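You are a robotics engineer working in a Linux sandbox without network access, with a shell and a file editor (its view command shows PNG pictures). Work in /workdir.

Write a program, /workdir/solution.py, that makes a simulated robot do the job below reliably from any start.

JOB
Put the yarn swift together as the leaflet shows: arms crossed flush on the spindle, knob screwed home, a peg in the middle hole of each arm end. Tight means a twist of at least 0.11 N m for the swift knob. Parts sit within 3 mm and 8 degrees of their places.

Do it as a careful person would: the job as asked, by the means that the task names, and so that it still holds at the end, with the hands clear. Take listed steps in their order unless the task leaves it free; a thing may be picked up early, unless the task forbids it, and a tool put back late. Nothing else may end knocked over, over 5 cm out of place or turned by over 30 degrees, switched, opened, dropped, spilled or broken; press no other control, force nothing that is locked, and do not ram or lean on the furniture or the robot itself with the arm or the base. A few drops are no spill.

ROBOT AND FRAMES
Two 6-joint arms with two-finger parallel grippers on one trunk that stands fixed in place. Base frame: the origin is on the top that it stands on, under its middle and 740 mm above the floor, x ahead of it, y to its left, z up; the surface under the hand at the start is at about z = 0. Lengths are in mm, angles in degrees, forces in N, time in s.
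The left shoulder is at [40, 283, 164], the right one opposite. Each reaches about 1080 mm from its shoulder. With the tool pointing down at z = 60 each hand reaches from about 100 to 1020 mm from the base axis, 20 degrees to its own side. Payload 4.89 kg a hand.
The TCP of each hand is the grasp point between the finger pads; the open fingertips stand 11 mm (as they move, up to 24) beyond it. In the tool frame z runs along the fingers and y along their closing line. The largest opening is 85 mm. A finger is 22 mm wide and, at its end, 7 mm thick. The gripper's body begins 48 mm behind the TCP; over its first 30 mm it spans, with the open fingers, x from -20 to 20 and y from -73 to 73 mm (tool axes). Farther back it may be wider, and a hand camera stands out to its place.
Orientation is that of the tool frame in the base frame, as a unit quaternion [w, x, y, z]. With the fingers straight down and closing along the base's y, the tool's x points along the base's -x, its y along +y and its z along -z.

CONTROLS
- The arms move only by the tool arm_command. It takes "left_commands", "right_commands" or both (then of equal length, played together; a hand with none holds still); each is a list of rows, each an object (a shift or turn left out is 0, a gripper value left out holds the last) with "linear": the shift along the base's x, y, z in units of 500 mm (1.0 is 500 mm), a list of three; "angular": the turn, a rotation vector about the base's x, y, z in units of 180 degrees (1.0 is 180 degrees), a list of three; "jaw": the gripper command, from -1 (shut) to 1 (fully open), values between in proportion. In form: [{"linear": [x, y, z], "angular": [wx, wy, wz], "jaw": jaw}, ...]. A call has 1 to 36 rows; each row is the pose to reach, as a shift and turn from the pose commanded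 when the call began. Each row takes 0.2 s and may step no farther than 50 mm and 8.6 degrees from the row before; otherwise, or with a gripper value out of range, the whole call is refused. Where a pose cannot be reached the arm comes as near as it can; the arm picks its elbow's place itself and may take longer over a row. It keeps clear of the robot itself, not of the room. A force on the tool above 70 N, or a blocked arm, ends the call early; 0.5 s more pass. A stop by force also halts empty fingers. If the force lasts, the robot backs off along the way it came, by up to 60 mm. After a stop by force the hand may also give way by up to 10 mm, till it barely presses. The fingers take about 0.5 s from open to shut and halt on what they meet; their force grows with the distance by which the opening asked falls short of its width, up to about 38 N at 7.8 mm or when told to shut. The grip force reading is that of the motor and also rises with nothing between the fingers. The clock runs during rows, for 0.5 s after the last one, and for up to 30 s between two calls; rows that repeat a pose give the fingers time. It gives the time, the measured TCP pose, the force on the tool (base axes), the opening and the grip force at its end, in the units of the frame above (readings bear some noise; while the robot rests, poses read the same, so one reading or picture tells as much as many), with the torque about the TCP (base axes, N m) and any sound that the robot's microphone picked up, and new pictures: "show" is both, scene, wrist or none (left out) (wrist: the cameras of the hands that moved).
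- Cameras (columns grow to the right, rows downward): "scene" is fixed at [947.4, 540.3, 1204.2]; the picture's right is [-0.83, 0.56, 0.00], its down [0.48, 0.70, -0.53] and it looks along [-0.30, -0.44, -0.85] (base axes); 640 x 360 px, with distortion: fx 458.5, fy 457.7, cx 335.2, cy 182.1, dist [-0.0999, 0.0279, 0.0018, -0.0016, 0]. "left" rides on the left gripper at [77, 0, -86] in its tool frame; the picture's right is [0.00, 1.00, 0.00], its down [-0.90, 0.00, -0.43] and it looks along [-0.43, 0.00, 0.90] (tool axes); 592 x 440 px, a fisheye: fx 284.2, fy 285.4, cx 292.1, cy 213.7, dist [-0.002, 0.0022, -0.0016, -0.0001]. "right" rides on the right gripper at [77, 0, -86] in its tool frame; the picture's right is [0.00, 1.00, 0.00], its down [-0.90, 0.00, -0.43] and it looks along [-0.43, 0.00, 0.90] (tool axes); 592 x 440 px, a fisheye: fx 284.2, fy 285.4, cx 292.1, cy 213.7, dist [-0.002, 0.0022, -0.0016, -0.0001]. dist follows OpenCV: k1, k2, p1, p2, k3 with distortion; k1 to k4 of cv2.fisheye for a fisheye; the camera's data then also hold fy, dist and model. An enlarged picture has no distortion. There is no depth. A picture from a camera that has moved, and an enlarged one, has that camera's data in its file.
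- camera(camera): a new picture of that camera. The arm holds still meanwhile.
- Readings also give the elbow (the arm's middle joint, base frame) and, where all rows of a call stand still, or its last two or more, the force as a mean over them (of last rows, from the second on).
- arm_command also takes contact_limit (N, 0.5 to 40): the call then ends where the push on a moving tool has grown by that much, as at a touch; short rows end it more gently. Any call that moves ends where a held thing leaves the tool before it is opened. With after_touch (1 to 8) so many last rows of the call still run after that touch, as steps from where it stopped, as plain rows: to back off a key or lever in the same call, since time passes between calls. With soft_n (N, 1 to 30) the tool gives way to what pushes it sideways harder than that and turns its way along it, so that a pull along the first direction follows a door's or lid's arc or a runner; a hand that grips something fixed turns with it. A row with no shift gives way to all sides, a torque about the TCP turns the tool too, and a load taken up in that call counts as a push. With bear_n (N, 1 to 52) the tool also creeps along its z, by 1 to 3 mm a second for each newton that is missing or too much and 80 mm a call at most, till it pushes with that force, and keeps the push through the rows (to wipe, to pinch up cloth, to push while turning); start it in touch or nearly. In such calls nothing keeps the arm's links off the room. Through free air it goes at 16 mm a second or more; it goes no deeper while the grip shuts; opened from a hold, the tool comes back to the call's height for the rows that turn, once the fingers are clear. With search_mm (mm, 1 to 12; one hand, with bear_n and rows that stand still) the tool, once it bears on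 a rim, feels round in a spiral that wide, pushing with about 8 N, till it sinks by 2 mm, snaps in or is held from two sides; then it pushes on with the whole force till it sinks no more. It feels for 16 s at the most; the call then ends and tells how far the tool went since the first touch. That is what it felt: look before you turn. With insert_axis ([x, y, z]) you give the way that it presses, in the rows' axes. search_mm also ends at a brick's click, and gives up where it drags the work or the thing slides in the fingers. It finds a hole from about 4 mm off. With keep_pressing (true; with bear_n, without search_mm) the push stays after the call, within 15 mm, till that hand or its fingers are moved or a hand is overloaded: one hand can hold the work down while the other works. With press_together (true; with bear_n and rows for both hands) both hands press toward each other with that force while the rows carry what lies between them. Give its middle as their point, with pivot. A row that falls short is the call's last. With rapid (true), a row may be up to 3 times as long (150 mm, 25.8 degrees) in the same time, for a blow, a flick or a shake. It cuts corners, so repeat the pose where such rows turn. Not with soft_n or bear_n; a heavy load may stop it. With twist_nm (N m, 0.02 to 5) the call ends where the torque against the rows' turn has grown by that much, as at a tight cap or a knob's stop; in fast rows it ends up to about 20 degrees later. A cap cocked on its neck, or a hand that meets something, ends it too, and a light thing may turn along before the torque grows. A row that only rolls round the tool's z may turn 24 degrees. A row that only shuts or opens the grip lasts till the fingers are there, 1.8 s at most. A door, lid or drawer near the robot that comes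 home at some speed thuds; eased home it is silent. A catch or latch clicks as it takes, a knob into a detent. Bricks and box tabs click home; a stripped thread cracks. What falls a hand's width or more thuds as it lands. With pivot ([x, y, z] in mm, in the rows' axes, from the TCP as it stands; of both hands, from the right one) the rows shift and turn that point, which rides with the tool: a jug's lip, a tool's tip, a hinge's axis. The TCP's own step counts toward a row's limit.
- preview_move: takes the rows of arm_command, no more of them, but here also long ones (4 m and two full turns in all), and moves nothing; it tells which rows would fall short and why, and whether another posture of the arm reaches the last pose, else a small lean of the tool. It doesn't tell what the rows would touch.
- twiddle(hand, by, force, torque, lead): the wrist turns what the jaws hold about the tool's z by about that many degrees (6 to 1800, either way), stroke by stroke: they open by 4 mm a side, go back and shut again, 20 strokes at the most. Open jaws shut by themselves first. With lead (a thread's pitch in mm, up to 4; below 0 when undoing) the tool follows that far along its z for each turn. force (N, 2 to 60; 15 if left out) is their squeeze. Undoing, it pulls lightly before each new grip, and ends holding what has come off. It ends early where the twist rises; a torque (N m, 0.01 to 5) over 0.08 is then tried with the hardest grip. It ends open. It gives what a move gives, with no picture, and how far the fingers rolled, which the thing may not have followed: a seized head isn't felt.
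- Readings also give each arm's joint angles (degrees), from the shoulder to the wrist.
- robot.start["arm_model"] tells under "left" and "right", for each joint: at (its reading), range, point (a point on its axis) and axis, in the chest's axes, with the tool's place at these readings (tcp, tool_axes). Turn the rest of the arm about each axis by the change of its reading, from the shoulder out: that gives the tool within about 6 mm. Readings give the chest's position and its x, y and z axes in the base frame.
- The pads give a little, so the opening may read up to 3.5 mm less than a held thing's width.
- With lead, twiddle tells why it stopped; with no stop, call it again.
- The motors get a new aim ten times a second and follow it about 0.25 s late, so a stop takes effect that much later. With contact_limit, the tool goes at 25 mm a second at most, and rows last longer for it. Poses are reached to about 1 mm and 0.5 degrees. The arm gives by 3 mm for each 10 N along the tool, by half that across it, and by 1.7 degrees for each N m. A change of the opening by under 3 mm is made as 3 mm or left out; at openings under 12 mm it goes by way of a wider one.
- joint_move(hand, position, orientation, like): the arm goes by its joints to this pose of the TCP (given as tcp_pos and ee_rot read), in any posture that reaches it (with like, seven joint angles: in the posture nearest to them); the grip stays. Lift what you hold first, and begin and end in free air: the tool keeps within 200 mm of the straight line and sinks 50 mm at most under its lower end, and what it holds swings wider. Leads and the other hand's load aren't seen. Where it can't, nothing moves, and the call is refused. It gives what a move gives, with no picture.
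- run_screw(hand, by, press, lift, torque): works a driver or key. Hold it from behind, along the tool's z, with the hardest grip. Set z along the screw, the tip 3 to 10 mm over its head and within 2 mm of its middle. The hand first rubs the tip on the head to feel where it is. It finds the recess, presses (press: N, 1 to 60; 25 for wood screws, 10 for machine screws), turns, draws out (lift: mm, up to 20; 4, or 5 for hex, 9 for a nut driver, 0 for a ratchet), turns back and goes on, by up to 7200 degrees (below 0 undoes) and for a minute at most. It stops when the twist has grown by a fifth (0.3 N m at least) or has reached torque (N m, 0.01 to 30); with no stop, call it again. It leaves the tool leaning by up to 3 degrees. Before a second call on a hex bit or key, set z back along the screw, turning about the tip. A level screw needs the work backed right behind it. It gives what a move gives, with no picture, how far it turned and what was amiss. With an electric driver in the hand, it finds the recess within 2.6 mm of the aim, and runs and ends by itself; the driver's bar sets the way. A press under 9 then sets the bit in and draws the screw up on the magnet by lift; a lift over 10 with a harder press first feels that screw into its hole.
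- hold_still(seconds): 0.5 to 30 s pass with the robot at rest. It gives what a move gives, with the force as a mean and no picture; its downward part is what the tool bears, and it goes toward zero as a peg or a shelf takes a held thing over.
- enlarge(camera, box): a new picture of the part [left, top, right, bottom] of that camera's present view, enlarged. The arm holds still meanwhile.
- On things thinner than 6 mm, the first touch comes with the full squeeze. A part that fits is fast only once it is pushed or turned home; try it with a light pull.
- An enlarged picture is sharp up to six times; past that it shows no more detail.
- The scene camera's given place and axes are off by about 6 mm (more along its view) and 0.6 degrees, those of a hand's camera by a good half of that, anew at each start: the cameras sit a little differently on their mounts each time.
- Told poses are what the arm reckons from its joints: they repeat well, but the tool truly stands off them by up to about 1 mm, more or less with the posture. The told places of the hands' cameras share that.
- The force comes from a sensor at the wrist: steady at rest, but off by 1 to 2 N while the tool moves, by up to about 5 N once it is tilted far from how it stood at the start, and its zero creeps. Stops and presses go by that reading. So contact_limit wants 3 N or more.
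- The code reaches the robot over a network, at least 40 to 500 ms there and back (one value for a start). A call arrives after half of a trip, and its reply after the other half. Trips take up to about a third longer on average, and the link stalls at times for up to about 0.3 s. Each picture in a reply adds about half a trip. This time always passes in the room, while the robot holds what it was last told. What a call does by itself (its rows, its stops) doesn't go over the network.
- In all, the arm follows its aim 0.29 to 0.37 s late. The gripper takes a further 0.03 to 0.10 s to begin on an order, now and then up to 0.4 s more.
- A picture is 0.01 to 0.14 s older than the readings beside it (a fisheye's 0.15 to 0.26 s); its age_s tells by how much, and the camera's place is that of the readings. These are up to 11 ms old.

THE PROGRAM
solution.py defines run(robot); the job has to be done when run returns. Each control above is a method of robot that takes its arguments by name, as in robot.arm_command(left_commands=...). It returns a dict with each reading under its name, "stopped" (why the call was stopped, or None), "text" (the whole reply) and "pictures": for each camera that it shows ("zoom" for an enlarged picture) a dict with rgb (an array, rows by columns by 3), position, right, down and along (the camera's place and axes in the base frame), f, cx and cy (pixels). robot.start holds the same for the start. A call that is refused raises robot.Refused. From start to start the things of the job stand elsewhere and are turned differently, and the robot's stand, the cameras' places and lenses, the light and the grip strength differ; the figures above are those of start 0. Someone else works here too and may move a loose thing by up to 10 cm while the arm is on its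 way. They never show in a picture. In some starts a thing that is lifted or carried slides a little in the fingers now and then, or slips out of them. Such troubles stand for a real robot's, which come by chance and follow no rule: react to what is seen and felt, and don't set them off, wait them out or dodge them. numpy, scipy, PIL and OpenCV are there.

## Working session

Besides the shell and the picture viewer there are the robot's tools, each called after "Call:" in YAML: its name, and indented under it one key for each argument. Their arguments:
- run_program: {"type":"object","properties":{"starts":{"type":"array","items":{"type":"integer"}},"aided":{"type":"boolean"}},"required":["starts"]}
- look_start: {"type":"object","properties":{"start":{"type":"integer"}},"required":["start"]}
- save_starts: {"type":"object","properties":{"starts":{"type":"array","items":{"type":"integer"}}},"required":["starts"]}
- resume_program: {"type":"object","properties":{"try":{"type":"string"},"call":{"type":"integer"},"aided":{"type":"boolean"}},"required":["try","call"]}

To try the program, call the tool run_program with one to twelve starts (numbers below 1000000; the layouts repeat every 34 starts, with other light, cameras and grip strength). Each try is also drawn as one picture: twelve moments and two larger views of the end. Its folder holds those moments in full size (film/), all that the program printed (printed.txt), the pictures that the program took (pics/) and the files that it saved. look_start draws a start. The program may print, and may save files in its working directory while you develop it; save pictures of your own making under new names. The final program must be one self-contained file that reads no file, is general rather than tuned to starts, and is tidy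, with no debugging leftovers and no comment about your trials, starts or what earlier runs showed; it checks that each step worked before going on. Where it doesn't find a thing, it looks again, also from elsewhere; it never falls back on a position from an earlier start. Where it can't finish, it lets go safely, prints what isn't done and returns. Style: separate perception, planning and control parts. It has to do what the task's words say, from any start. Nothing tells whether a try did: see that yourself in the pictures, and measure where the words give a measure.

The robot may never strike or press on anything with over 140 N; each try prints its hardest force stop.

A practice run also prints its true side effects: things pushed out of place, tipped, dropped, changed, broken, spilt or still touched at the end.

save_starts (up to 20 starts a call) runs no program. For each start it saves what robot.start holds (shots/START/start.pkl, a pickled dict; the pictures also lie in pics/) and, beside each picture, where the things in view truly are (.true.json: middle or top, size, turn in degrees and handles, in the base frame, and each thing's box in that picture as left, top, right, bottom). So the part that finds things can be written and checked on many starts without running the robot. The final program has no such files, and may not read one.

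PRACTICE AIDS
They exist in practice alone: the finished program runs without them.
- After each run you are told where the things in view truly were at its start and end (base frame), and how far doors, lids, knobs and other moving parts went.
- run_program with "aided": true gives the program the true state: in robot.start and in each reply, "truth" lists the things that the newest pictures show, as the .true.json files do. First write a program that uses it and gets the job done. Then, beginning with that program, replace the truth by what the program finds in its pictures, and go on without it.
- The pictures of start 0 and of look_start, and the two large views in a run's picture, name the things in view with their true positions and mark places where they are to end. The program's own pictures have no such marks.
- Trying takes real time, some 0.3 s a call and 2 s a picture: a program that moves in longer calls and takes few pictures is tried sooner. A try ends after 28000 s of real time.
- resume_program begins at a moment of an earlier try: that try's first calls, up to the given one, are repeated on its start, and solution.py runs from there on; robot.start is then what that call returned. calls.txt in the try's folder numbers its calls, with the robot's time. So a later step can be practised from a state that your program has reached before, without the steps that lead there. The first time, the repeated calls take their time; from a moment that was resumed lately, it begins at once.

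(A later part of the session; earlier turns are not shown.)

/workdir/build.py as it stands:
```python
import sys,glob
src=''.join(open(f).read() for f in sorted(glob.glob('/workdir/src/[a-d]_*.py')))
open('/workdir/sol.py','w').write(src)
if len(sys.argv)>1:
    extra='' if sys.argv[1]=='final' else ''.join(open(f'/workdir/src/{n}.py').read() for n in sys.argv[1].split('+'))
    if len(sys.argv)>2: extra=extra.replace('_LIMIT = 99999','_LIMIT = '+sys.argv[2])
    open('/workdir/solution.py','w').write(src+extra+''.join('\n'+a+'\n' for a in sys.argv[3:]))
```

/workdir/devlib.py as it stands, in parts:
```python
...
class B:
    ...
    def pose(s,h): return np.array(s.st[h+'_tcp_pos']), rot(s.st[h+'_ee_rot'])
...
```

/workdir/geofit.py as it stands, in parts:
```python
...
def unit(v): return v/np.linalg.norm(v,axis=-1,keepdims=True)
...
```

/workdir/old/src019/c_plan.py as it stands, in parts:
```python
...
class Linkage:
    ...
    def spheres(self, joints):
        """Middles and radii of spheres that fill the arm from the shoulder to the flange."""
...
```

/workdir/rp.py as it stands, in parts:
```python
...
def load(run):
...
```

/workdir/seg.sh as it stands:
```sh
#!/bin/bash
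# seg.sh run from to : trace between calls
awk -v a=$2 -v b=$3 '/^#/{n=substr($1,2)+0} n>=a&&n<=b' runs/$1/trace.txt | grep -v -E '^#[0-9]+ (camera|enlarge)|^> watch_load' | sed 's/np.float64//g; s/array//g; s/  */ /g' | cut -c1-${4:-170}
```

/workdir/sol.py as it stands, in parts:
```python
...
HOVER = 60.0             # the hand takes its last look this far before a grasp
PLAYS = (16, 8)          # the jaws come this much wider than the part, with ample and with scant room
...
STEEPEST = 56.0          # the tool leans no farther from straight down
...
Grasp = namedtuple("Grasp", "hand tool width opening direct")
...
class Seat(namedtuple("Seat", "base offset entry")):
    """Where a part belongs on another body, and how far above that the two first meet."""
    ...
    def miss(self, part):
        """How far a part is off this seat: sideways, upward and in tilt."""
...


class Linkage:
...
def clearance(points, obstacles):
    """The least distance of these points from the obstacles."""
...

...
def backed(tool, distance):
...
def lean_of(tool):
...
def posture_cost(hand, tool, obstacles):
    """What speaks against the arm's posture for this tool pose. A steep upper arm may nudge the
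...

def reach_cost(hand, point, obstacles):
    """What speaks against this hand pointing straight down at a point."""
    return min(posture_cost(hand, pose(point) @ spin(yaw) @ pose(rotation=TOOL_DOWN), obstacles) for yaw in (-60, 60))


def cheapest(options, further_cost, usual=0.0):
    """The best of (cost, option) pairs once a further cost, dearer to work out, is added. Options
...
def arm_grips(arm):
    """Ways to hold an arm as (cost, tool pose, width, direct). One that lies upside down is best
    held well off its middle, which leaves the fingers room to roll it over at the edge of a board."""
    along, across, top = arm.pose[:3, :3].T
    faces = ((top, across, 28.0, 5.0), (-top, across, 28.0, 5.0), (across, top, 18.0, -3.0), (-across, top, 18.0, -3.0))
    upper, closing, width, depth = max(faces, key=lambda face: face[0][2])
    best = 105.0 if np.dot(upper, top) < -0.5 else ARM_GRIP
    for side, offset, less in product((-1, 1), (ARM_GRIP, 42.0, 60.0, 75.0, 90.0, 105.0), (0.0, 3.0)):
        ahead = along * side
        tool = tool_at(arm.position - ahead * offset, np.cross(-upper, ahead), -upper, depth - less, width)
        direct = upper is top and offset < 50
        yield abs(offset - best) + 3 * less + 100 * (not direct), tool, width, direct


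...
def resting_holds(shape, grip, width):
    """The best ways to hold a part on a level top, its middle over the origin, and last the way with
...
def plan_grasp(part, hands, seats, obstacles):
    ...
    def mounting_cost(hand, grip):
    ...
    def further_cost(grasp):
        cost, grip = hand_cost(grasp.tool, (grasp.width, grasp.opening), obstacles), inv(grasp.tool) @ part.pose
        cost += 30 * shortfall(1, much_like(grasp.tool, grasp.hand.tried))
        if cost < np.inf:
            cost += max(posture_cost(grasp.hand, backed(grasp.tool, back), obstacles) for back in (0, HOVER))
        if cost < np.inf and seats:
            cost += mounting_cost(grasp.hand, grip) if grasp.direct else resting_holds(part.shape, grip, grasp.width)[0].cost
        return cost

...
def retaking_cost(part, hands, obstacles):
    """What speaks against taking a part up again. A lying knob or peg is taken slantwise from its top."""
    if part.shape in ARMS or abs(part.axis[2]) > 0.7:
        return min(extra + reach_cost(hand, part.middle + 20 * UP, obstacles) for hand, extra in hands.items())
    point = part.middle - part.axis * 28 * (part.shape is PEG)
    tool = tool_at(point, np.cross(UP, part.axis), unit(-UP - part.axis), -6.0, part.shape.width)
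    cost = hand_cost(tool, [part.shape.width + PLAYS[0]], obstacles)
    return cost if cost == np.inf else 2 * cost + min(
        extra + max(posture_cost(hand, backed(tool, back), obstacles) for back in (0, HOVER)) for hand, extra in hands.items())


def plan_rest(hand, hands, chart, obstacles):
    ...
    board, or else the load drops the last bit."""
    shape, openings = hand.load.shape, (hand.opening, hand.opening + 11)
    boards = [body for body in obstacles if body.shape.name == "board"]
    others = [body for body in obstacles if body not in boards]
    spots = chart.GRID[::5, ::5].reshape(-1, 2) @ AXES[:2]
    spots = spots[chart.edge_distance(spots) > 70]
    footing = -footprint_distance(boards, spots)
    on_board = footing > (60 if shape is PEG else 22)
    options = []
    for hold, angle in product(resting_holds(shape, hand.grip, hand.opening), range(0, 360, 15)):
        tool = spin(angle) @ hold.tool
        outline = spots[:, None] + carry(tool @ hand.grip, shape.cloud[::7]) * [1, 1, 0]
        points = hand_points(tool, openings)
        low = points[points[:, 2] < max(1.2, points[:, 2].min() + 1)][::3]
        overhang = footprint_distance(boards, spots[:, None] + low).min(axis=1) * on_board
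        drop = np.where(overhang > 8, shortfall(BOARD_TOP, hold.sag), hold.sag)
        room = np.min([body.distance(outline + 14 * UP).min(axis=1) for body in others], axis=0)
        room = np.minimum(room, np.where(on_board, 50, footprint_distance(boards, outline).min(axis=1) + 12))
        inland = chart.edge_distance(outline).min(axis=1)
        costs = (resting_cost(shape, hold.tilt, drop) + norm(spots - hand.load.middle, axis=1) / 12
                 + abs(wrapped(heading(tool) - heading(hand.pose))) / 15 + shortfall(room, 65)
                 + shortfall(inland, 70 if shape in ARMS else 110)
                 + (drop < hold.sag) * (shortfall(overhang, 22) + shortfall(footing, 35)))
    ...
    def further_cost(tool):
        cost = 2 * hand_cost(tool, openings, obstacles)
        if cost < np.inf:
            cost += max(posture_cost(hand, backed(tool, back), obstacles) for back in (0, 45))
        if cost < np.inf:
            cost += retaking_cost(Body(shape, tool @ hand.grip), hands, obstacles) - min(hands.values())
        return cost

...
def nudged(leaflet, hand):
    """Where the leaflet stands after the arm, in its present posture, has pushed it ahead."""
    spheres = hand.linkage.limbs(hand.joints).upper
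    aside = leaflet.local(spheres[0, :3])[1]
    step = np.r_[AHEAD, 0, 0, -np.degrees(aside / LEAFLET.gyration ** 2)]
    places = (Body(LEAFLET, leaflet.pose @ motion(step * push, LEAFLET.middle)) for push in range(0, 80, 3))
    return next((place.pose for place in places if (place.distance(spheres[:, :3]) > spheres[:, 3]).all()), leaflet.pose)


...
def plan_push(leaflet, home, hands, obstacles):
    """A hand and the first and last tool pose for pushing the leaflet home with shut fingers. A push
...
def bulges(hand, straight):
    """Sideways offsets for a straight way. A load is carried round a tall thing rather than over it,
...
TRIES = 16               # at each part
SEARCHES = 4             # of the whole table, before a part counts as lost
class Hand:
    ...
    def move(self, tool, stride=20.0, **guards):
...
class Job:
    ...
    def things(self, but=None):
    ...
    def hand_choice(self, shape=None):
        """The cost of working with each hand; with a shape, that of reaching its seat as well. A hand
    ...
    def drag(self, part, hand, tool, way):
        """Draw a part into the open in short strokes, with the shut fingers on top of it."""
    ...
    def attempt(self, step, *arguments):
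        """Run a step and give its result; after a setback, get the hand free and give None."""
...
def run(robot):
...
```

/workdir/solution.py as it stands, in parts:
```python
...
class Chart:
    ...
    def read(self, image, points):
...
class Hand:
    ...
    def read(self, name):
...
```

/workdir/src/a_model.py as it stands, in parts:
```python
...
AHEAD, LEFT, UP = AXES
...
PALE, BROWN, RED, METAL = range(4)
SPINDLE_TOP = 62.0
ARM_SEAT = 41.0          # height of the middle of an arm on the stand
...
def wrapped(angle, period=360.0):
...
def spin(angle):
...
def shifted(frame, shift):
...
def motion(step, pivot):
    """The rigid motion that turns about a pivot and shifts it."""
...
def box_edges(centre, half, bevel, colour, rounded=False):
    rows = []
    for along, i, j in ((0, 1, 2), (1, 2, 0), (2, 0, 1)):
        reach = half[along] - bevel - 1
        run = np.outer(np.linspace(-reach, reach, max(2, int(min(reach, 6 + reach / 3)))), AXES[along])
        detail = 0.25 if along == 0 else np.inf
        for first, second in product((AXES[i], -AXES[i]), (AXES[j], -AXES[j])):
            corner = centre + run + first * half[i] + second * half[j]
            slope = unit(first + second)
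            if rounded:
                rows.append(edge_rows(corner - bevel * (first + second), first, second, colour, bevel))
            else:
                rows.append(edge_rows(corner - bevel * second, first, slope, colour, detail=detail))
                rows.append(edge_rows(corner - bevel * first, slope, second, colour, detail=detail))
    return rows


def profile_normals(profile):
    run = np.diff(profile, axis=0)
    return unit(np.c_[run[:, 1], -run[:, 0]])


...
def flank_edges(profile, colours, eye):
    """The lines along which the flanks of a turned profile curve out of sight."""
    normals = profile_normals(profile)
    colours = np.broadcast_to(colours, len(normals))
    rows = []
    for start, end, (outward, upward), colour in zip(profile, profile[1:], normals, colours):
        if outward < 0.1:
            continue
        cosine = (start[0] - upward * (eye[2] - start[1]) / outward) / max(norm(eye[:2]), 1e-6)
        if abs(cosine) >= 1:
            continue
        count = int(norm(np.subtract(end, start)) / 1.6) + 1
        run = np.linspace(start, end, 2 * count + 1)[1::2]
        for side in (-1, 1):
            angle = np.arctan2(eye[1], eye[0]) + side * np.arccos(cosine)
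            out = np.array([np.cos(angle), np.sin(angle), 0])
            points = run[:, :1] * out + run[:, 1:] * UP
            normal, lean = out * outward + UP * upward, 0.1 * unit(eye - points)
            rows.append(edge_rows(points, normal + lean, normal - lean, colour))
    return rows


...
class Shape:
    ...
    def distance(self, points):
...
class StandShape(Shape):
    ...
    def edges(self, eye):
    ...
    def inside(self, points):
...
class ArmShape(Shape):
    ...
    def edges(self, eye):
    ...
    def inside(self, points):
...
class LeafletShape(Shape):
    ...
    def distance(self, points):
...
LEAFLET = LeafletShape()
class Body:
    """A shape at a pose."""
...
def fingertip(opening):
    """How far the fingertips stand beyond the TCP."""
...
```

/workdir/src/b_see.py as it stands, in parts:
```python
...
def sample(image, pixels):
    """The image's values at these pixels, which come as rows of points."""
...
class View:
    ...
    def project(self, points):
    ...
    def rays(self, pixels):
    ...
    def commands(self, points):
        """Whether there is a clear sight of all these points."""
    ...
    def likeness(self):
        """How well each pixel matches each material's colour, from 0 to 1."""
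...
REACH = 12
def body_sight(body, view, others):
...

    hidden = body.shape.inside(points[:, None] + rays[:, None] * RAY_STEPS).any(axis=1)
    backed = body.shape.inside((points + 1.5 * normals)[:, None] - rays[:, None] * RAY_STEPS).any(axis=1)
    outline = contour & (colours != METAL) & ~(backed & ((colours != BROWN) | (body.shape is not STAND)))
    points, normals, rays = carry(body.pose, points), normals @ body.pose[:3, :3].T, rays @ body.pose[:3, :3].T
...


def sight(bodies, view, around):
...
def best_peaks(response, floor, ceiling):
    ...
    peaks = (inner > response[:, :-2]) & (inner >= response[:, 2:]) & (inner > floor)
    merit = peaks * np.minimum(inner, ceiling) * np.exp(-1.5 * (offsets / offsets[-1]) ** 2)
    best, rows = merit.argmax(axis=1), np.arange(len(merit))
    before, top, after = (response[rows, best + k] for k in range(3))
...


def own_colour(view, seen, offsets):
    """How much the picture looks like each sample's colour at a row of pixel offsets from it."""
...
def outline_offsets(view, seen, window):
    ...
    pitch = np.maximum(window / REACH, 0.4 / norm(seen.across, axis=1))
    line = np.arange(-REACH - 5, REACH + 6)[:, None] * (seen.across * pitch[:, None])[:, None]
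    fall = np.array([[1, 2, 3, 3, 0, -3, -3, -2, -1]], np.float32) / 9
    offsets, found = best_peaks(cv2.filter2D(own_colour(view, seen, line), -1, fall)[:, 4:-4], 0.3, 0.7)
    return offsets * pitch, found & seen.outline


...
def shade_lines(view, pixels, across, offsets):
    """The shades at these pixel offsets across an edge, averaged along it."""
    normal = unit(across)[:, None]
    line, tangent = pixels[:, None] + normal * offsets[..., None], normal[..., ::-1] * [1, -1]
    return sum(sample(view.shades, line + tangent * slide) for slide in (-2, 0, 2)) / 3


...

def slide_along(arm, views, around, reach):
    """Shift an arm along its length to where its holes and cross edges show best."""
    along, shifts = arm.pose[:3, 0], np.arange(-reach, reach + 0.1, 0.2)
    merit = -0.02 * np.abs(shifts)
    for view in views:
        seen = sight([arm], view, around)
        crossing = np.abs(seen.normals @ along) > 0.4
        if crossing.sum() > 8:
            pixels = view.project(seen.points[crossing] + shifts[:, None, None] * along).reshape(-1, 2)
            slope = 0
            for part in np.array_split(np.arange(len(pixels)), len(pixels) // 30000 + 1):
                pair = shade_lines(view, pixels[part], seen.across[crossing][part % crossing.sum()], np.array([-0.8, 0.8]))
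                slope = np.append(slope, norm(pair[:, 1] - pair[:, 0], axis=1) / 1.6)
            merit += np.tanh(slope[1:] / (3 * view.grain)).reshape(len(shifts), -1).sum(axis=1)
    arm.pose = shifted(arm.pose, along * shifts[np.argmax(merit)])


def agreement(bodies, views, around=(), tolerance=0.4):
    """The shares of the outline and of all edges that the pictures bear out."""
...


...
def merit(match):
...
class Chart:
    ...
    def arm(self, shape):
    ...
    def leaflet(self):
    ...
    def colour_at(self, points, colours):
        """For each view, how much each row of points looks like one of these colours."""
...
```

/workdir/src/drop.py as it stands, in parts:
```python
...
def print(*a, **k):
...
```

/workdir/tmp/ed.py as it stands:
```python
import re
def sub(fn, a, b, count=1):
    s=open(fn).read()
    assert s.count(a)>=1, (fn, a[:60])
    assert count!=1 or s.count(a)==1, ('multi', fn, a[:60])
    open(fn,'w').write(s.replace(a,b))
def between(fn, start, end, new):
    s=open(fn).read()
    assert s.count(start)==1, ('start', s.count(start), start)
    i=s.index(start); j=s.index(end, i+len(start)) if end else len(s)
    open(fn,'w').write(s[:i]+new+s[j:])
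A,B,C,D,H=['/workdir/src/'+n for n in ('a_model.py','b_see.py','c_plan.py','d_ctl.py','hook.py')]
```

```bash
cd /workdir && ./seg.sh 028_start206 165 218 150 | grep -v -E "^> (survey|lift)|fit: standx. .*n[0-9]{3,}$" | cut -c1-150 | head -75; grep "leant" runs/028_start33/trace.txt | cut -c1-200; python3 - <<'EOF'
import pickle
L=pickle.load(open('runs/028_start206/rec.pkl','rb'))
for i in list(range(180,268)):
    if L[i][0] in('enlarge',):
        print(i,[(t['name'][:4],t['centre'],t['yaw'],t['tilt']) for t in L[i][2].get('truth',[]) if t['name'].endswith(' arm')])
EOF
```

```text
> align 
 fit: dark armx1 [406.84 -63.22 89.71] h-38.1 t[-0.3 -0.5] o0.92 e0.87 n316
 watch_load: [-31.67 0.08 -18.45] h-0.0 t[-0.3 0.4]
#168 t315.2 r n5 [433.3, -80.9, 85.6] j6=65.2 F[1.41, -0.99, 1.12] T[0.35, 0.21, -0.16] w28.0 g32.4 
 fit: dark armx1 [408.57 -61.33 67.5 ] h-38.7 t[1.1 1.2] o0.89 e0.88 n320
 watch_load: [-31.5 -0.21 -18.16] h-0.2 t[-0.3 1.5]
#171 t317.6 r n3 [432.2, -80.3, 85.6] j6=65.2 F[1.28, -0.59, 0.99] T[0.35, 0.19, -0.24] w28.0 g33.2 
 fit: dark armx1 [408.04 -61. 67.27] h-38.2 t[0.9 1.1] o0.91 e0.90 n332
 watch_load: [-31.26 0.26 -17.74] h-0.3 t[-0.3 2.5]
#174 t320.1 r n3 [431.1, -80.3, 85.8] j6=65.7 F[1.66, -0.24, 0.67] T[0.24, 0.22, -0.14] w28.0 g33.2 
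 fit: dark armx1 [407. -61.57 67.04] h-38.0 t[0.4 0.7] o0.90 e0.88 n350
 watch_load: [-31.41 0.14 -17.23] h-0.6 t[-0.4 3.7]
#177 t322.6 r n3 [430.9, -80.1, 84.9] j6=66.2 F[1.89, -0.4, 0.57] T[0.17, 0.31, -0.09] w28.0 g32.4 
 fit: dark armx1 [407.19 -61.84 66.35] h-38.0 t[0.5 0.5] o0.90 e0.86 n356
 watch_load: [-31.07 -0.07 -16.56] h-0.6 t[-0.3 4.5]
#180 t325.1 r n3 [431.1, -80.1, 86.1] j6=66.3 F[1.66, -0.27, 0.46] T[0.21, 0.16, -0.19] w28.0 g32.5 
> drive 
#181 t329.3 r n17 [431.1, -79.7, 70.4] j6=66.1 F[1.11, 0.14, 1.24] T[0.21, 0.13, -0.11] w28.0 g32.8 
#182 t331.9 r n9 [431.1, -80.0, 67.7] j6=66.2 F[-0.28, -0.49, 4.35] T[0.21, 0.22, -0.14] w28.0 g32.3 
#183 t337.9 r n9 [433.0, -81.9, 61.7] j6=66.0 F[-0.07, -0.39, 5.77] T[0.02, -0.04, 0.02] w28.0 g33.1 ['the right tool went : [1.9, -2.1, -6.2]', 'stop
 drive: True miss [3.24 1.41 0.91]
#184 t339.4 r n3 [432.9, -82.1, 63.2] j6=66.0 F[0.52, -1.04, -1.31] T[0.18, 0.0, 0.03] w28.0 g32.7 
#185 t340.9 r n3 [432.9, -82.1, 63.2] j6=66.0 F[0.21, -1.26, 0.17] T[0.2, 0.03, 0.03] w39.2 g0.2 
#186 t343.1 r n7 [429.3, -79.5, 107.5] j6=66.4 F[-0.07, -0.75, -0.29] T[0.13, 0.0, -0.01] w39.2 g0.1 
> accept dark arm
 fit: dark armx1 [409.22 -64.26 45.12] h-37.5 t[3.2 4.5] o0.96 e0.92 n338
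 accept: False
#188 t346.5 r n10 [434.5, -119.5, 205.4] j6=22.3 F[-0.4, -0.37, -0.01] T[0.12, -0.07, 0.0] w39.2 g0.1 
#190 t348.9 r n7 [434.3, -9.0, 204.7] j6=34.0 F[-0.12, -0.7, 0.49] T[0.19, -0.07, 0.01] w39.2 g0.1 
 best: dark arm [409.41 -64.7 45.11] h-37.4 t[3.4 4.4] o0.45 e0.62 n2034
 best: dark arm [409.43 -64.73 45.21] h-37.4 t[3.3 4.6] o0.98 e0.93 n960
> accept dark arm
 fit: dark armx1 [409.22 -64.53 45.14] h-37.4 t[3.3 4.2] o0.98 e0.92 n959
 accept: False
! mount: the dark arm does not sit home
> free_hand 
> mount dark arm
#192 t359.0 r n9 [509.5, -60.3, 369.8] j6=25.6 F[-0.2, -0.86, 0.03] T[0.13, 0.02, 0.01] w39.2 g0.1 
#194 t362.0 r n10 [580.6, -259.4, 370.3] j6=2.7 F[-0.38, -0.38, 0.27] T[0.01, -0.09, 0.02] w39.2 g0.0 
 fit: pale armx1 [408.06 -64.04 41. ] h52.3 t[ 0. -0.] o0.94 e0.90 n987
 fit: pale armx1 [409.22 -65.47 41.05] h52.8 t[ 0. -0.] o0.96 e0.94 n993
 fit: dark armx1 [409.44 -66.08 25.68] h-37.3 t[-0.8 -1. ] o0.98 e0.84 n623
 survey: stand [409 -66 0]; pale arm [409 -66 41]; dark arm [409 -66 26]; knob [578 327 15]; peg [508 218 4]; peg [507 295 6]; peg [432 299 2]; peg [4
#196 t367.9 r n11 [433.8, -121.3, 205.0] j6=22.1 F[0.59, -0.45, 0.09] T[0.17, 0.12, 0.02] w39.2 g0.0 
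#198 t370.4 r n7 [434.5, -10.2, 204.7] j6=33.7 F[-0.12, -0.52, 0.13] T[0.16, -0.05, 0.01] w39.2 g0.1 
 best: dark arm [409.57 -64.93 45.08] h-37.4 t[3.4 4.5] o0.99 e0.96 n1703
 best: dark arm [409.59 -64.85 45.16] h-37.4 t[3.3 4.6] o0.98 e0.91 n923
> accept dark arm
 fit: dark armx1 [409.43 -64.66 45.04] h-37.4 t[3.3 4.3] o0.98 e0.90 n918
 accept: False
 plan_grasp: right [435.3 -84.5 60.6] [([ 3., 4., -0.]), (-37.0)] direct True
> pick dark arm
#200 t375.4 r n10 [439.8, -88.8, 120.9] j6=60.7 F[-0.27, -0.84, 0.57] T[0.12, -0.08, 0.01] w44.5 g0.1 
 fit: dark armx1 [409.83 -64.19 45.12] h-37.4 t[3.3 4.3] o0.83 e0.90 n194
#202 t377.1 r n3 [440.0, -87.0, 108.7] j6=60.9 F[0.35, -1.02, 0.57] T[0.19, 0.02, 0.01] w44.5 g0.1 
#203 t380.3 r n12 [435.0, -84.1, 62.8] j6=61.3 F[0.37, -0.16, 0.23] T[0.04, 0.08, 0.03] w44.5 g0.0 
 fit: dark armx1 [409.76 -64.11 45.21] h-37.4 t[3.2 4.2] o0.85 e0.86 n178
#205 t382.0 r n3 [436.2, -83.9, 60.9] j6=61.3 F[-0.05, -0.56, 0.5] T[0.11, -0.01, 0.01] w44.5 g0.1 
#206 t383.8 r n3 [436.1, -84.0, 60.8] j6=61.3 F[-0.32, -0.44, 0.81] T[0.04, -0.07, 0.01] w28.0 g33.2 
#207 t385.4 r n4 [434.9, -83.6, 64.1] j6=63.8 F[1.45, -0.86, 0.63] T[0.19, 0.2, -0.05] w28.0 g32.8 
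> drive 
#208 t388.1 r n10 [434.9, -83.2, 59.8] j6=63.7 F[0.08, -1.4, 5.27] T[0.3, 0.25, -0.21] w28.0 g33.4 
 drive: True miss [0.97 0.68 0.71]
#209 t389.5 r n3 [434.9, -83.2, 59.8] j6=63.7 F[0.19, -1.27, 3.98] T[0.31, 0.22, -0.19] w28.0 g32.5 
#210 t390.8 r n3 [434.9, -83.2, 59.8] j6=63.7 F[0.74, -0.98, 1.29] T[0.31, 0.21, -0.18] w28.0 g32.9 
#211 t392.4 r n3 [434.8, -83.1, 59.8] j6=63.4 F[0.09, -1.02, 0.34] T[0.15, 0.0, 0.02] w39.2 g0.0 
#212 t394.6 r n7 [434.4, -83.8, 104.6] j6=63.4 F[-0.07, -0.45, 0.08] T[0.1, 0.03, -0.02] w39.2 g0.0 
> accept dark arm
 fit: dark armx1 [409.62 -63.94 43.05] h-37.9 t[2.3 3.5] o0.96 e0.94 n352
 accept: False
#214 t398.1 r n10 [434.8, -119.2, 205.0] j6=23.0 F[0.03, -0.37, 0.03] T[0.05, 0.03, 0.0] w39.2 g0.1 
#216 t400.5 r n7 [434.1, -8.4, 204.9] j6=33.7 F[0.24, -0.74, 0.26] T[0.22, 0.03, 0.01] w39.2 g0.0 
 best: dark arm [409.87 -64.3 43.17] h-37.9 t[2.3 3.6] o0.95 e0.96 n1739
 best: dark arm [409.92 -64.22 43.13] h-37.9 t[2.6 3.3] o0.98 e0.93 n956
> accept dark arm
#943 t2251.2 r n16 [406.2, 37.7, 112.2] j6=-28.3 F[-1.88, 0.13, 8.81] T[0.32, -0.1, 0.09] w13.7 g26.7 ['the right forearm leant on something, up to 12 N']
187 [('pale', [410.0, -64.0, 41.0], -127.0, 0), ('dark', [410.0, -64.0, 45.0], 143.0, 6)]
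189 [('pale', [410.0, -64.0, 41.0], -127.0, 0), ('dark', [410.0, -64.0, 45.0], 143.0, 6)]
191 [('pale', [410.0, -64.0, 41.0], -127.0, 0), ('dark', [410.0, -64.0, 45.0], 143.0, 6)]
197 [('pale', [410.0, -64.0, 41.0], -127.0, 0), ('dark', [410.0, -64.0, 45.0], 143.0, 6)]
199 [('pale', [410.0, -64.0, 41.0], -127.0, 0), ('dark', [410.0, -64.0, 45.0], 143.0, 6)]
201 [('pale', [410.0, -64.0, 41.0], -127.0, 0), ('dark', [410.0, -64.0, 45.0], 143.0, 6)]
204 [('pale', [410.0, -64.0, 41.0], -127.0, 0), ('dark', [410.0, -64.0, 45.0], 143.0, 6)]
213 [('pale', [410.0, -64.0, 41.0], -127.0, 0), ('dark', [410.0, -64.0, 43.0], 142.0, 4)]
215 [('pale', [410.0, -64.0, 41.0], -127.0, 0), ('dark', [410.0, -64.0, 43.0], 142.0, 4)]
217 [('pale', [410.0, -64.0, 41.0], -127.0, 0), ('dark', [410.0, -64.0, 43.0], 142.0, 4)]
223 [('pale', [410.0, -64.0, 41.0], -127.0, 0), ('dark', [410.0, -64.0, 43.0], 142.0, 4)]
225 [('pale', [410.0, -64.0, 41.0], -127.0, 0), ('dark', [410.0, -64.0, 43.0], 142.0, 4)]
227 [('pale', [410.0, -64.0, 41.0], -127.0, 0), ('dark', [410.0, -64.0, 43.0], 142.0, 4)]
230 [('pale', [410.0, -64.0, 41.0], -127.0, 0), ('dark', [410.0, -64.0, 43.0], 142.0, 4)]
239 [('pale', [410.0, -64.0, 41.0], -128.0, 0), ('dark', [411.0, -64.0, 42.0], 142.0, 3)]
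241 [('pale', [410.0, -64.0, 41.0], -128.0, 0), ('dark', [411.0, -64.0, 42.0], 142.0, 3)]
243 [('pale', [410.0, -64.0, 41.0], -128.0, 0), ('dark', [411.0, -64.0, 42.0], 142.0, 3)]
249 [('pale', [410.0, -64.0, 41.0], -128.0, 0), ('dark', [411.0, -64.0, 42.0], 142.0, 3)]
251 [('pale', [410.0, -64.0, 41.0], -128.0, 0), ('dark', [411.0, -64.0, 42.0], 142.0, 3)]
253 [('pale', [410.0, -64.0, 41.0], -128.0, 0), ('dark', [411.0, -64.0, 42.0], 142.0, 3)]
256 [('pale', [410.0, -64.0, 41.0], -128.0, 0), ('dark', [411.0, -64.0, 42.0], 142.0, 3)]
267 [('pale', [405.0, -70.0, 41.0], -132.0, 0), ('dark', [405.0, -70.0, 41.0], 138.0, 0)]
```

```bash
cd /workdir && python3 build.py final && cat > lint.py <<'EOF'
import ast,re,collections
s=open('/workdir/solution.py').read(); t=ast.parse(s)
use=collections.Counter()
for n in ast.walk(t):
    if isinstance(n,ast.Name) and isinstance(n.ctx,ast.Load): use[n.id]+=1
    if isinstance(n,ast.Attribute) and isinstance(n.ctx,ast.Load): use[n.attr]+=1
for n in ast.walk(t):
    if isinstance(n,(ast.FunctionDef,ast.ClassDef)) and not use[n.name] and not n.name.startswith('__'): print('unused def',n.name)
    if isinstance(n,ast.Attribute) and isinstance(n.ctx,ast.Store) and not use[n.attr]: print('unused attr',n.attr)
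    if isinstance(n,(ast.Import,ast.ImportFrom)):
        for a in n.names:
            if not use[a.asname or a.name]: print('unused import',a.name)
    if isinstance(n,ast.FunctionDef):
        loads={m.id for m in ast.walk(n) if isinstance(m,ast.Name) and isinstance(m.ctx,ast.Load)}
        for name in {m.id for m in ast.walk(n) if isinstance(m,ast.Name) and isinstance(m.ctx,ast.Store)}|{a.arg for a in n.args.args}:
            if name not in loads and name not in('_','self'): print('unused local',n.name,name)
top={n.name for n in t.body if isinstance(n,(ast.FunctionDef,ast.ClassDef))}
for n in t.body:
    if isinstance(n,ast.Assign):
        for m in ast.walk(n):
            if isinstance(m,ast.Name) and isinstance(m.ctx,ast.Store) and not use[m.id]: print('unused const',m.id)
for n in ast.walk(t):
    if isinstance(n,ast.FunctionDef):
        for name in ({m.id for m in ast.walk(n) if isinstance(m,ast.Name) and isinstance(m.ctx,ast.Store)}|{a.arg for a in n.args.args})&top: print('shadows',n.name,name)
L=s.split('\n'); print(len(L),'lines; over 120:',sum(len(l)>120 for l in L))
for i,l in enumerate(L):
    if len(l)>120: print(i+1,l)
EOF
python3 lint.py
```

```text
unused local arm_grips closing
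unused local edges eye
shadows box_edges run
shadows profile_normals run
shadows flank_edges run
shadows body_sight backed
shadows best_peaks merit
shadows outline_offsets line
shadows shade_lines line
shadows slide_along merit
2107 lines; over 120: 19
510     points, normals, rays, contour, colours = (a[keep] for a in (points, normals, rays, contour, edges[:, 9].astype(int)))
622                 pair = shade_lines(view, pixels[part], seen.across[crossing][part % crossing.sum()], np.array([-0.8, 0.8]))
766             slope, level = siegelslopes(np.where(top, outward, -np.inf).max(axis=axis)[lines], along.max(axis=axis)[lines])
780             total, weight = total + seen * np.where(on_table, sample(view.likeness[colour], pixels), floor), weight + seen
844         green = cv2.morphologyEx(cv2.morphologyEx(green, cv2.MORPH_OPEN, np.ones((3, 3))), cv2.MORPH_CLOSE, np.ones((13, 13)))
861         return [red > 0.5 for red, view in zip(self.colour_at(head[None], [RED])[:, 0], self.views) if view.commands(head)]
873                 radii = [sample(image, other.project(points)[None])[0] * norm(points - other.eye, axis=1) / other.focal[0]
1204             cost += mounting_cost(grasp.hand, grip) if grasp.direct else resting_holds(part.shape, grip, grasp.width)[0].cost
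1208     return cheapest([(cost + 0.2 * lean_of(tool) + extra + 5 * (PLAYS[0] - play), Grasp(hand, tool, width, width + play, direct))
1221         extra + max(posture_cost(hand, backed(tool, back), obstacles) for back in (0, HOVER)) for hand, extra in hands.items())
1276     merits = [sum(min(clearance(points + way * step, beside), 25) for points, step in ((cloud, 10), (cloud, 25), (column, 40)))
1287     return cheapest(options, lambda drag: max(posture_cost(drag[0], backed(drag[1], back), obstacles) for back in (0, HOVER)))
1300         return [(4 * abs(wrapped(angle, 90)), Seat(stand, pose(UP * ARM_SEAT) @ spin(angle), SPINDLE_TOP - ARM_SEAT + 9))
1358     return next((place.pose for place in places if (place.distance(spheres[:, :3]) > spheres[:, 3]).all()), leaflet.pose)
1375         ends = [frame @ backed(pose((gap, aside, 13), rotation), fingertip(0)) for frame, gap in ((leaflet.pose, 18), (home, 3))]
1441     for level, bulge in sorted(product(levels, bulges(hand, straight)), key=lambda way: way[0] + 0.4 * np.abs(way[1]).max()):
1914             if hand.move(shifted(hand.pose, UP * (seat.entry + 5 - seat.miss(hand.load)[1])), stride=4, contact_limit=25):
2054             hand, first, last = plan_push(self.leaflet, self.leaflet_home, self.hand_choice(), self.things(but=self.leaflet))
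2091             if not any(self.attempt(self.mount, shape, attempt) for attempt in range(TRIES) if self.vain_searches < SEARCHES):
```

```bash
cd /workdir && cp -r src tmp/src_before_tidy && cat > tmp/e44.py <<'EOF'
from ed import *
# ---- models
sub(A,'''        run = np.outer(np.linspace(-reach, reach''','''        spread = np.outer(np.linspace(-reach, reach''')
sub(A,'corner = centre + run + first','corner = centre + spread + first')
sub(A,'''    run = np.diff(profile, axis=0)
    return unit(np.c_[run[:, 1], -run[:, 0]])''','''    sides = np.diff(profile, axis=0)
    return unit(np.c_[sides[:, 1], -sides[:, 0]])''')
sub(A,'run = np.linspace(start, end, 2 * count + 1)[1::2]','flank = np.linspace(start, end, 2 * count + 1)[1::2]')
sub(A,'points = run[:, :1] * out + run[:, 1:] * UP','points = flank[:, :1] * out + flank[:, 1:] * UP')
# ---- perception
sub(B,'''    points, normals, rays, contour, colours = (a[keep] for a in (points, normals, rays, contour, edges[:, 9].astype(int)))
''','''    points, normals, rays, contour = points[keep], normals[keep], rays[keep], contour[keep]
    colours = edges[keep, 9].astype(int)
''')
sub(B,'    backed = body.shape.inside(','    against_self = body.shape.inside(')
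sub(B,'~(backed & ((colours','~(against_self & ((colours')
sub(B,'''    merit = peaks * np.minimum(inner, ceiling) * np.exp(-1.5 * (offsets / offsets[-1]) ** 2)
    best, rows = merit.argmax(axis=1), np.arange(len(merit))''','''    scores = peaks * np.minimum(inner, ceiling) * np.exp(-1.5 * (offsets / offsets[-1]) ** 2)
    best, rows = scores.argmax(axis=1), np.arange(len(scores))''')
sub(B,'    line = np.arange(-REACH - 5, REACH + 6)','    probes = np.arange(-REACH - 5, REACH + 6)')
sub(B,'own_colour(view, seen, line)','own_colour(view, seen, probes)')
sub(B,'''    line, tangent = pixels[:, None] + normal * offsets[..., None], normal[..., ::-1] * [1, -1]
    return sum(sample(view.shades, line + tangent * slide)''','''    probes, tangent = pixels[:, None] + normal * offsets[..., None], normal[..., ::-1] * [1, -1]
    return sum(sample(view.shades, probes + tangent * slide)''')
between(B,'def slide_along(','def agreement(','''def slide_along(arm, views, around, reach):
    """Shift an arm along its length to where its holes and cross edges show best."""
    along, shifts = arm.pose[:3, 0], np.arange(-reach, reach + 0.1, 0.2)
    scores = -0.02 * np.abs(shifts)
    for view in views:
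        seen = sight([arm], view, around)
        crossing = np.abs(seen.normals @ along) > 0.4
        points, across = seen.points[crossing], seen.across[crossing]
        for i, shift in enumerate(shifts if len(points) > 8 else []):
            pair = shade_lines(view, view.project(points + shift * along), across, np.array([-0.8, 0.8]))
            scores[i] += np.tanh(norm(pair[:, 1] - pair[:, 0], axis=1) / 1.6 / (3 * view.grain)).sum()
    arm.pose = shifted(arm.pose, along * shifts[np.argmax(scores)])


''')
sub(B,'''            slope, level = siegelslopes(np.where(top, outward, -np.inf).max(axis=axis)[lines], along.max(axis=axis)[lines])
''','''            farthest = np.where(top, outward, -np.inf).max(axis=axis)
            slope, level = siegelslopes(farthest[lines], along.max(axis=axis)[lines])
''')
sub(B,'''            total, weight = total + seen * np.where(on_table, sample(view.likeness[colour], pixels), floor), weight + seen
''','''            total = total + seen * np.where(on_table, sample(view.likeness[colour], pixels), floor)
            weight = weight + seen
''')
sub(B,'''        green = cv2.morphologyEx(cv2.morphologyEx(green, cv2.MORPH_OPEN, np.ones((3, 3))), cv2.MORPH_CLOSE, np.ones((13, 13)))
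''','''        green = cv2.morphologyEx(green, cv2.MORPH_OPEN, np.ones((3, 3)))
        green = cv2.morphologyEx(green, cv2.MORPH_CLOSE, np.ones((13, 13)))
''')
sub(B,'''        return [red > 0.5 for red, view in zip(self.colour_at(head[None], [RED])[:, 0], self.views) if view.commands(head)]
''','''        redness = self.colour_at(head[None], [RED])[:, 0]
        return [red > 0.5 for red, view in zip(redness, self.views) if view.commands(head)]
''')
sub(B,'''                radii = [sample(image, other.project(points)[None])[0] * norm(points - other.eye, axis=1) / other.focal[0]
                         for other, image in zip(self.views, depths)]
''','''                radii = [sample(image, other.project(points)[None])[0] / other.focal[0]
                         * norm(points - other.eye, axis=1) for other, image in zip(self.views, depths)]
''')
# ---- planning
sub(C,'''    faces = ((top, across, 28.0, 5.0), (-top, across, 28.0, 5.0), (across, top, 18.0, -3.0), (-across, top, 18.0, -3.0))
    upper, closing, width, depth = max(''','''    faces = ((top, 28.0, 5.0), (-top, 28.0, 5.0), (across, 18.0, -3.0), (-across, 18.0, -3.0))
    upper, width, depth = max(''')
sub(C,'''def reach_cost(hand, point, obstacles):''','''def approach_cost(hand, tool, obstacles, distance=HOVER):
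    """What speaks against the arm's postures at this tool pose and this far before it."""
    return max(posture_cost(hand, backed(tool, back), obstacles) for back in (0, distance))


def reach_cost(hand, point, obstacles):''')
sub(C,'cost += max(posture_cost(grasp.hand, backed(grasp.tool, back), obstacles) for back in (0, HOVER))','cost += approach_cost(grasp.hand, grasp.tool, obstacles)')
sub(C,'''            cost += mounting_cost(grasp.hand, grip) if grasp.direct else resting_holds(part.shape, grip, grasp.width)[0].cost
''','''            cost += (mounting_cost(grasp.hand, grip) if grasp.direct
                     else resting_holds(part.shape, grip, grasp.width)[0].cost)
''')
sub(C,'''    return cheapest([(cost + 0.2 * lean_of(tool) + extra + 5 * (PLAYS[0] - play), Grasp(hand, tool, width, width + play, direct))
                     for (cost, tool, width, direct), (hand, extra), play in product(grips, hands.items(), PLAYS)
                     if lean_of(tool) <= STEEPEST], further_cost)
''','''    options = []
    for (cost, tool, width, direct), (hand, extra), play in product(grips, hands.items(), PLAYS):
        if lean_of(tool) <= STEEPEST:
            cost = cost + 0.2 * lean_of(tool) + extra + 5 * (PLAYS[0] - play)
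            options.append((cost, Grasp(hand, tool, width, width + play, direct)))
    return cheapest(options, further_cost)
''')
sub(C,'''    return cost if cost == np.inf else 2 * cost + min(
        extra + max(posture_cost(hand, backed(tool, back), obstacles) for back in (0, HOVER)) for hand, extra in hands.items())
''','''    if cost == np.inf:
        return cost
    return 2 * cost + min(extra + approach_cost(hand, tool, obstacles) for hand, extra in hands.items())
''')
sub(C,'cost += max(posture_cost(hand, backed(tool, back), obstacles) for back in (0, 45))','cost += approach_cost(hand, tool, obstacles, 45)')
sub(C,'''    merits = [sum(min(clearance(points + way * step, beside), 25) for points, step in ((cloud, 10), (cloud, 25), (column, 40)))
''','''    probes = ((cloud, 10), (cloud, 25), (column, 40))
    merits = [sum(min(clearance(points + way * step, beside), 25) for points, step in probes)
''')
sub(C,'lambda drag: max(posture_cost(drag[0], backed(drag[1], back), obstacles) for back in (0, HOVER)))','lambda drag: approach_cost(drag[0], drag[1], obstacles))')
sub(C,'''        return [(4 * abs(wrapped(angle, 90)), Seat(stand, pose(UP * ARM_SEAT) @ spin(angle), SPINDLE_TOP - ARM_SEAT + 9))
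''','''        entry = SPINDLE_TOP - ARM_SEAT + 9
        return [(4 * abs(wrapped(angle, 90)), Seat(stand, pose(UP * ARM_SEAT) @ spin(angle), entry))
''')
sub(C,'''    places = (Body(LEAFLET, leaflet.pose @ motion(step * push, LEAFLET.middle)) for push in range(0, 80, 3))
    return next((place.pose for place in places if (place.distance(spheres[:, :3]) > spheres[:, 3]).all()), leaflet.pose)
''','''    for push in range(0, 80, 3):
        place = Body(LEAFLET, leaflet.pose @ motion(step * push, LEAFLET.middle))
        if (place.distance(spheres[:, :3]) > spheres[:, 3]).all():
            return place.pose
    return leaflet.pose
''')
sub(C,'''        ends = [frame @ backed(pose((gap, aside, 13), rotation), fingertip(0)) for frame, gap in ((leaflet.pose, 18), (home, 3))]
''','''        ends = [frame @ backed(pose((gap, aside, 13), rotation), fingertip(0))
                for frame, gap in ((leaflet.pose, 18), (home, 3))]
''')
sub(C,'''    for level, bulge in sorted(product(levels, bulges(hand, straight)), key=lambda way: way[0] + 0.4 * np.abs(way[1]).max()):
''','''    ways = product(levels, bulges(hand, straight))
    for level, bulge in sorted(ways, key=lambda way: way[0] + 0.4 * np.abs(way[1]).max()):
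''')
# ---- control
sub(D,'''            if hand.move(shifted(hand.pose, UP * (seat.entry + 5 - seat.miss(hand.load)[1])), stride=4, contact_limit=25):
''','''            rise = seat.entry + 5 - seat.miss(hand.load)[1]
            if hand.move(shifted(hand.pose, UP * rise), stride=4, contact_limit=25):
''')
sub(D,'''            hand, first, last = plan_push(self.leaflet, self.leaflet_home, self.hand_choice(), self.things(but=self.leaflet))
''','''            around = self.things(but=self.leaflet)
            hand, first, last = plan_push(self.leaflet, self.leaflet_home, self.hand_choice(), around)
''')
sub(D,'''            if not any(self.attempt(self.mount, shape, attempt) for attempt in range(TRIES) if self.vain_searches < SEARCHES):
''','''            attempts = (attempt for attempt in range(TRIES) if self.vain_searches < SEARCHES)
            if not any(self.attempt(self.mount, shape, attempt) for attempt in attempts):
''')
EOF
cd tmp && python3 e44.py && cd .. && python3 build.py final && python3 lint.py && (timeout 550 python3 t8.py 0 > tmp/n0.txt & timeout 550 python3 t9.py 0 14 > tmp/n1.txt; wait; cat tmp/n0.txt | cut -c1-130; cat tmp/n1.txt)
```

```text
unused def run
unused local edges eye
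2129 lines; over 120: 0
0|pR z108|dR z116|kL z111|pL z167|pL z167|pL z167|pL z167
2|pR push17 z108|dR push7 z109|kL z111|pL z167|pL z167|pL z167|pL z167
4|pR z108|dR z109|kL z111|pL z167|pL z167|pL z167|pR z187
6|pR z108|dR z109|kL z111|pL z177|pL z167|pL z167|pL z167
8|pL z108|dR push4 z109|kL z111|pL z177|pL z167|pL z167|pL z167
10|pR z108|dR z109|kL z111|pL z167|pL z197|pL z167|pL z167
12|pR z108|dR z109|kL push7 z111|pL z187|pL z167|pL z167|pL z167
14|pR z108|dR z109|kL z111|pL z167|pL z167|pL z167|pR z177
16|pR z108|dR z109|kL push17 z111|pL z187|pL z167|pL z167|pR z167
18|pR z108|dR z109|kR z111|pR z197|pR z167|pR z167|pR z167
20|pR z108|dR z109|kL push3 z111|pL z167|pL z167 c25|pL z167|pL z167
22|pR z108|dR z109|kRi/25 z109|pR z177|pR z167|pR z167|pR z167
24|pR z108|dR z109|kLi/45 z121|pR z167|pR/20 z166|pR/20 z166|pR/35 z171
26|pR z108|dR z109|kL z111|pL z187|pL z167|pL z167|pL z167
28|pR z108|dR z109|kL z121|pL z167|pL z167|pL z167|pL/20 z166
30|pR z126|dR z109|kRi/45 z107|pR z177|pR z167|pL z167|pL/20 z166
32|pR z108|dR z109|kL z111|pL z167|pL z167|pL z167|pL z167
0:p4/89:rM(8) 1:p3/89:ddM(7) 2:k2/0:M(1) 3:p0/0:M(0) 4:p6/89:drM(13) 5:p6/89:M(1) 6:p3/89:M(1) 7:p4/89:M(1) 8:k2/180:rrM(25) 9:p6/89:M(0) 10:p6/89:drM(10) 11:d1/90:rM(7) 12:k2/90:lM(16) 13:p6/89:M(1) 
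```

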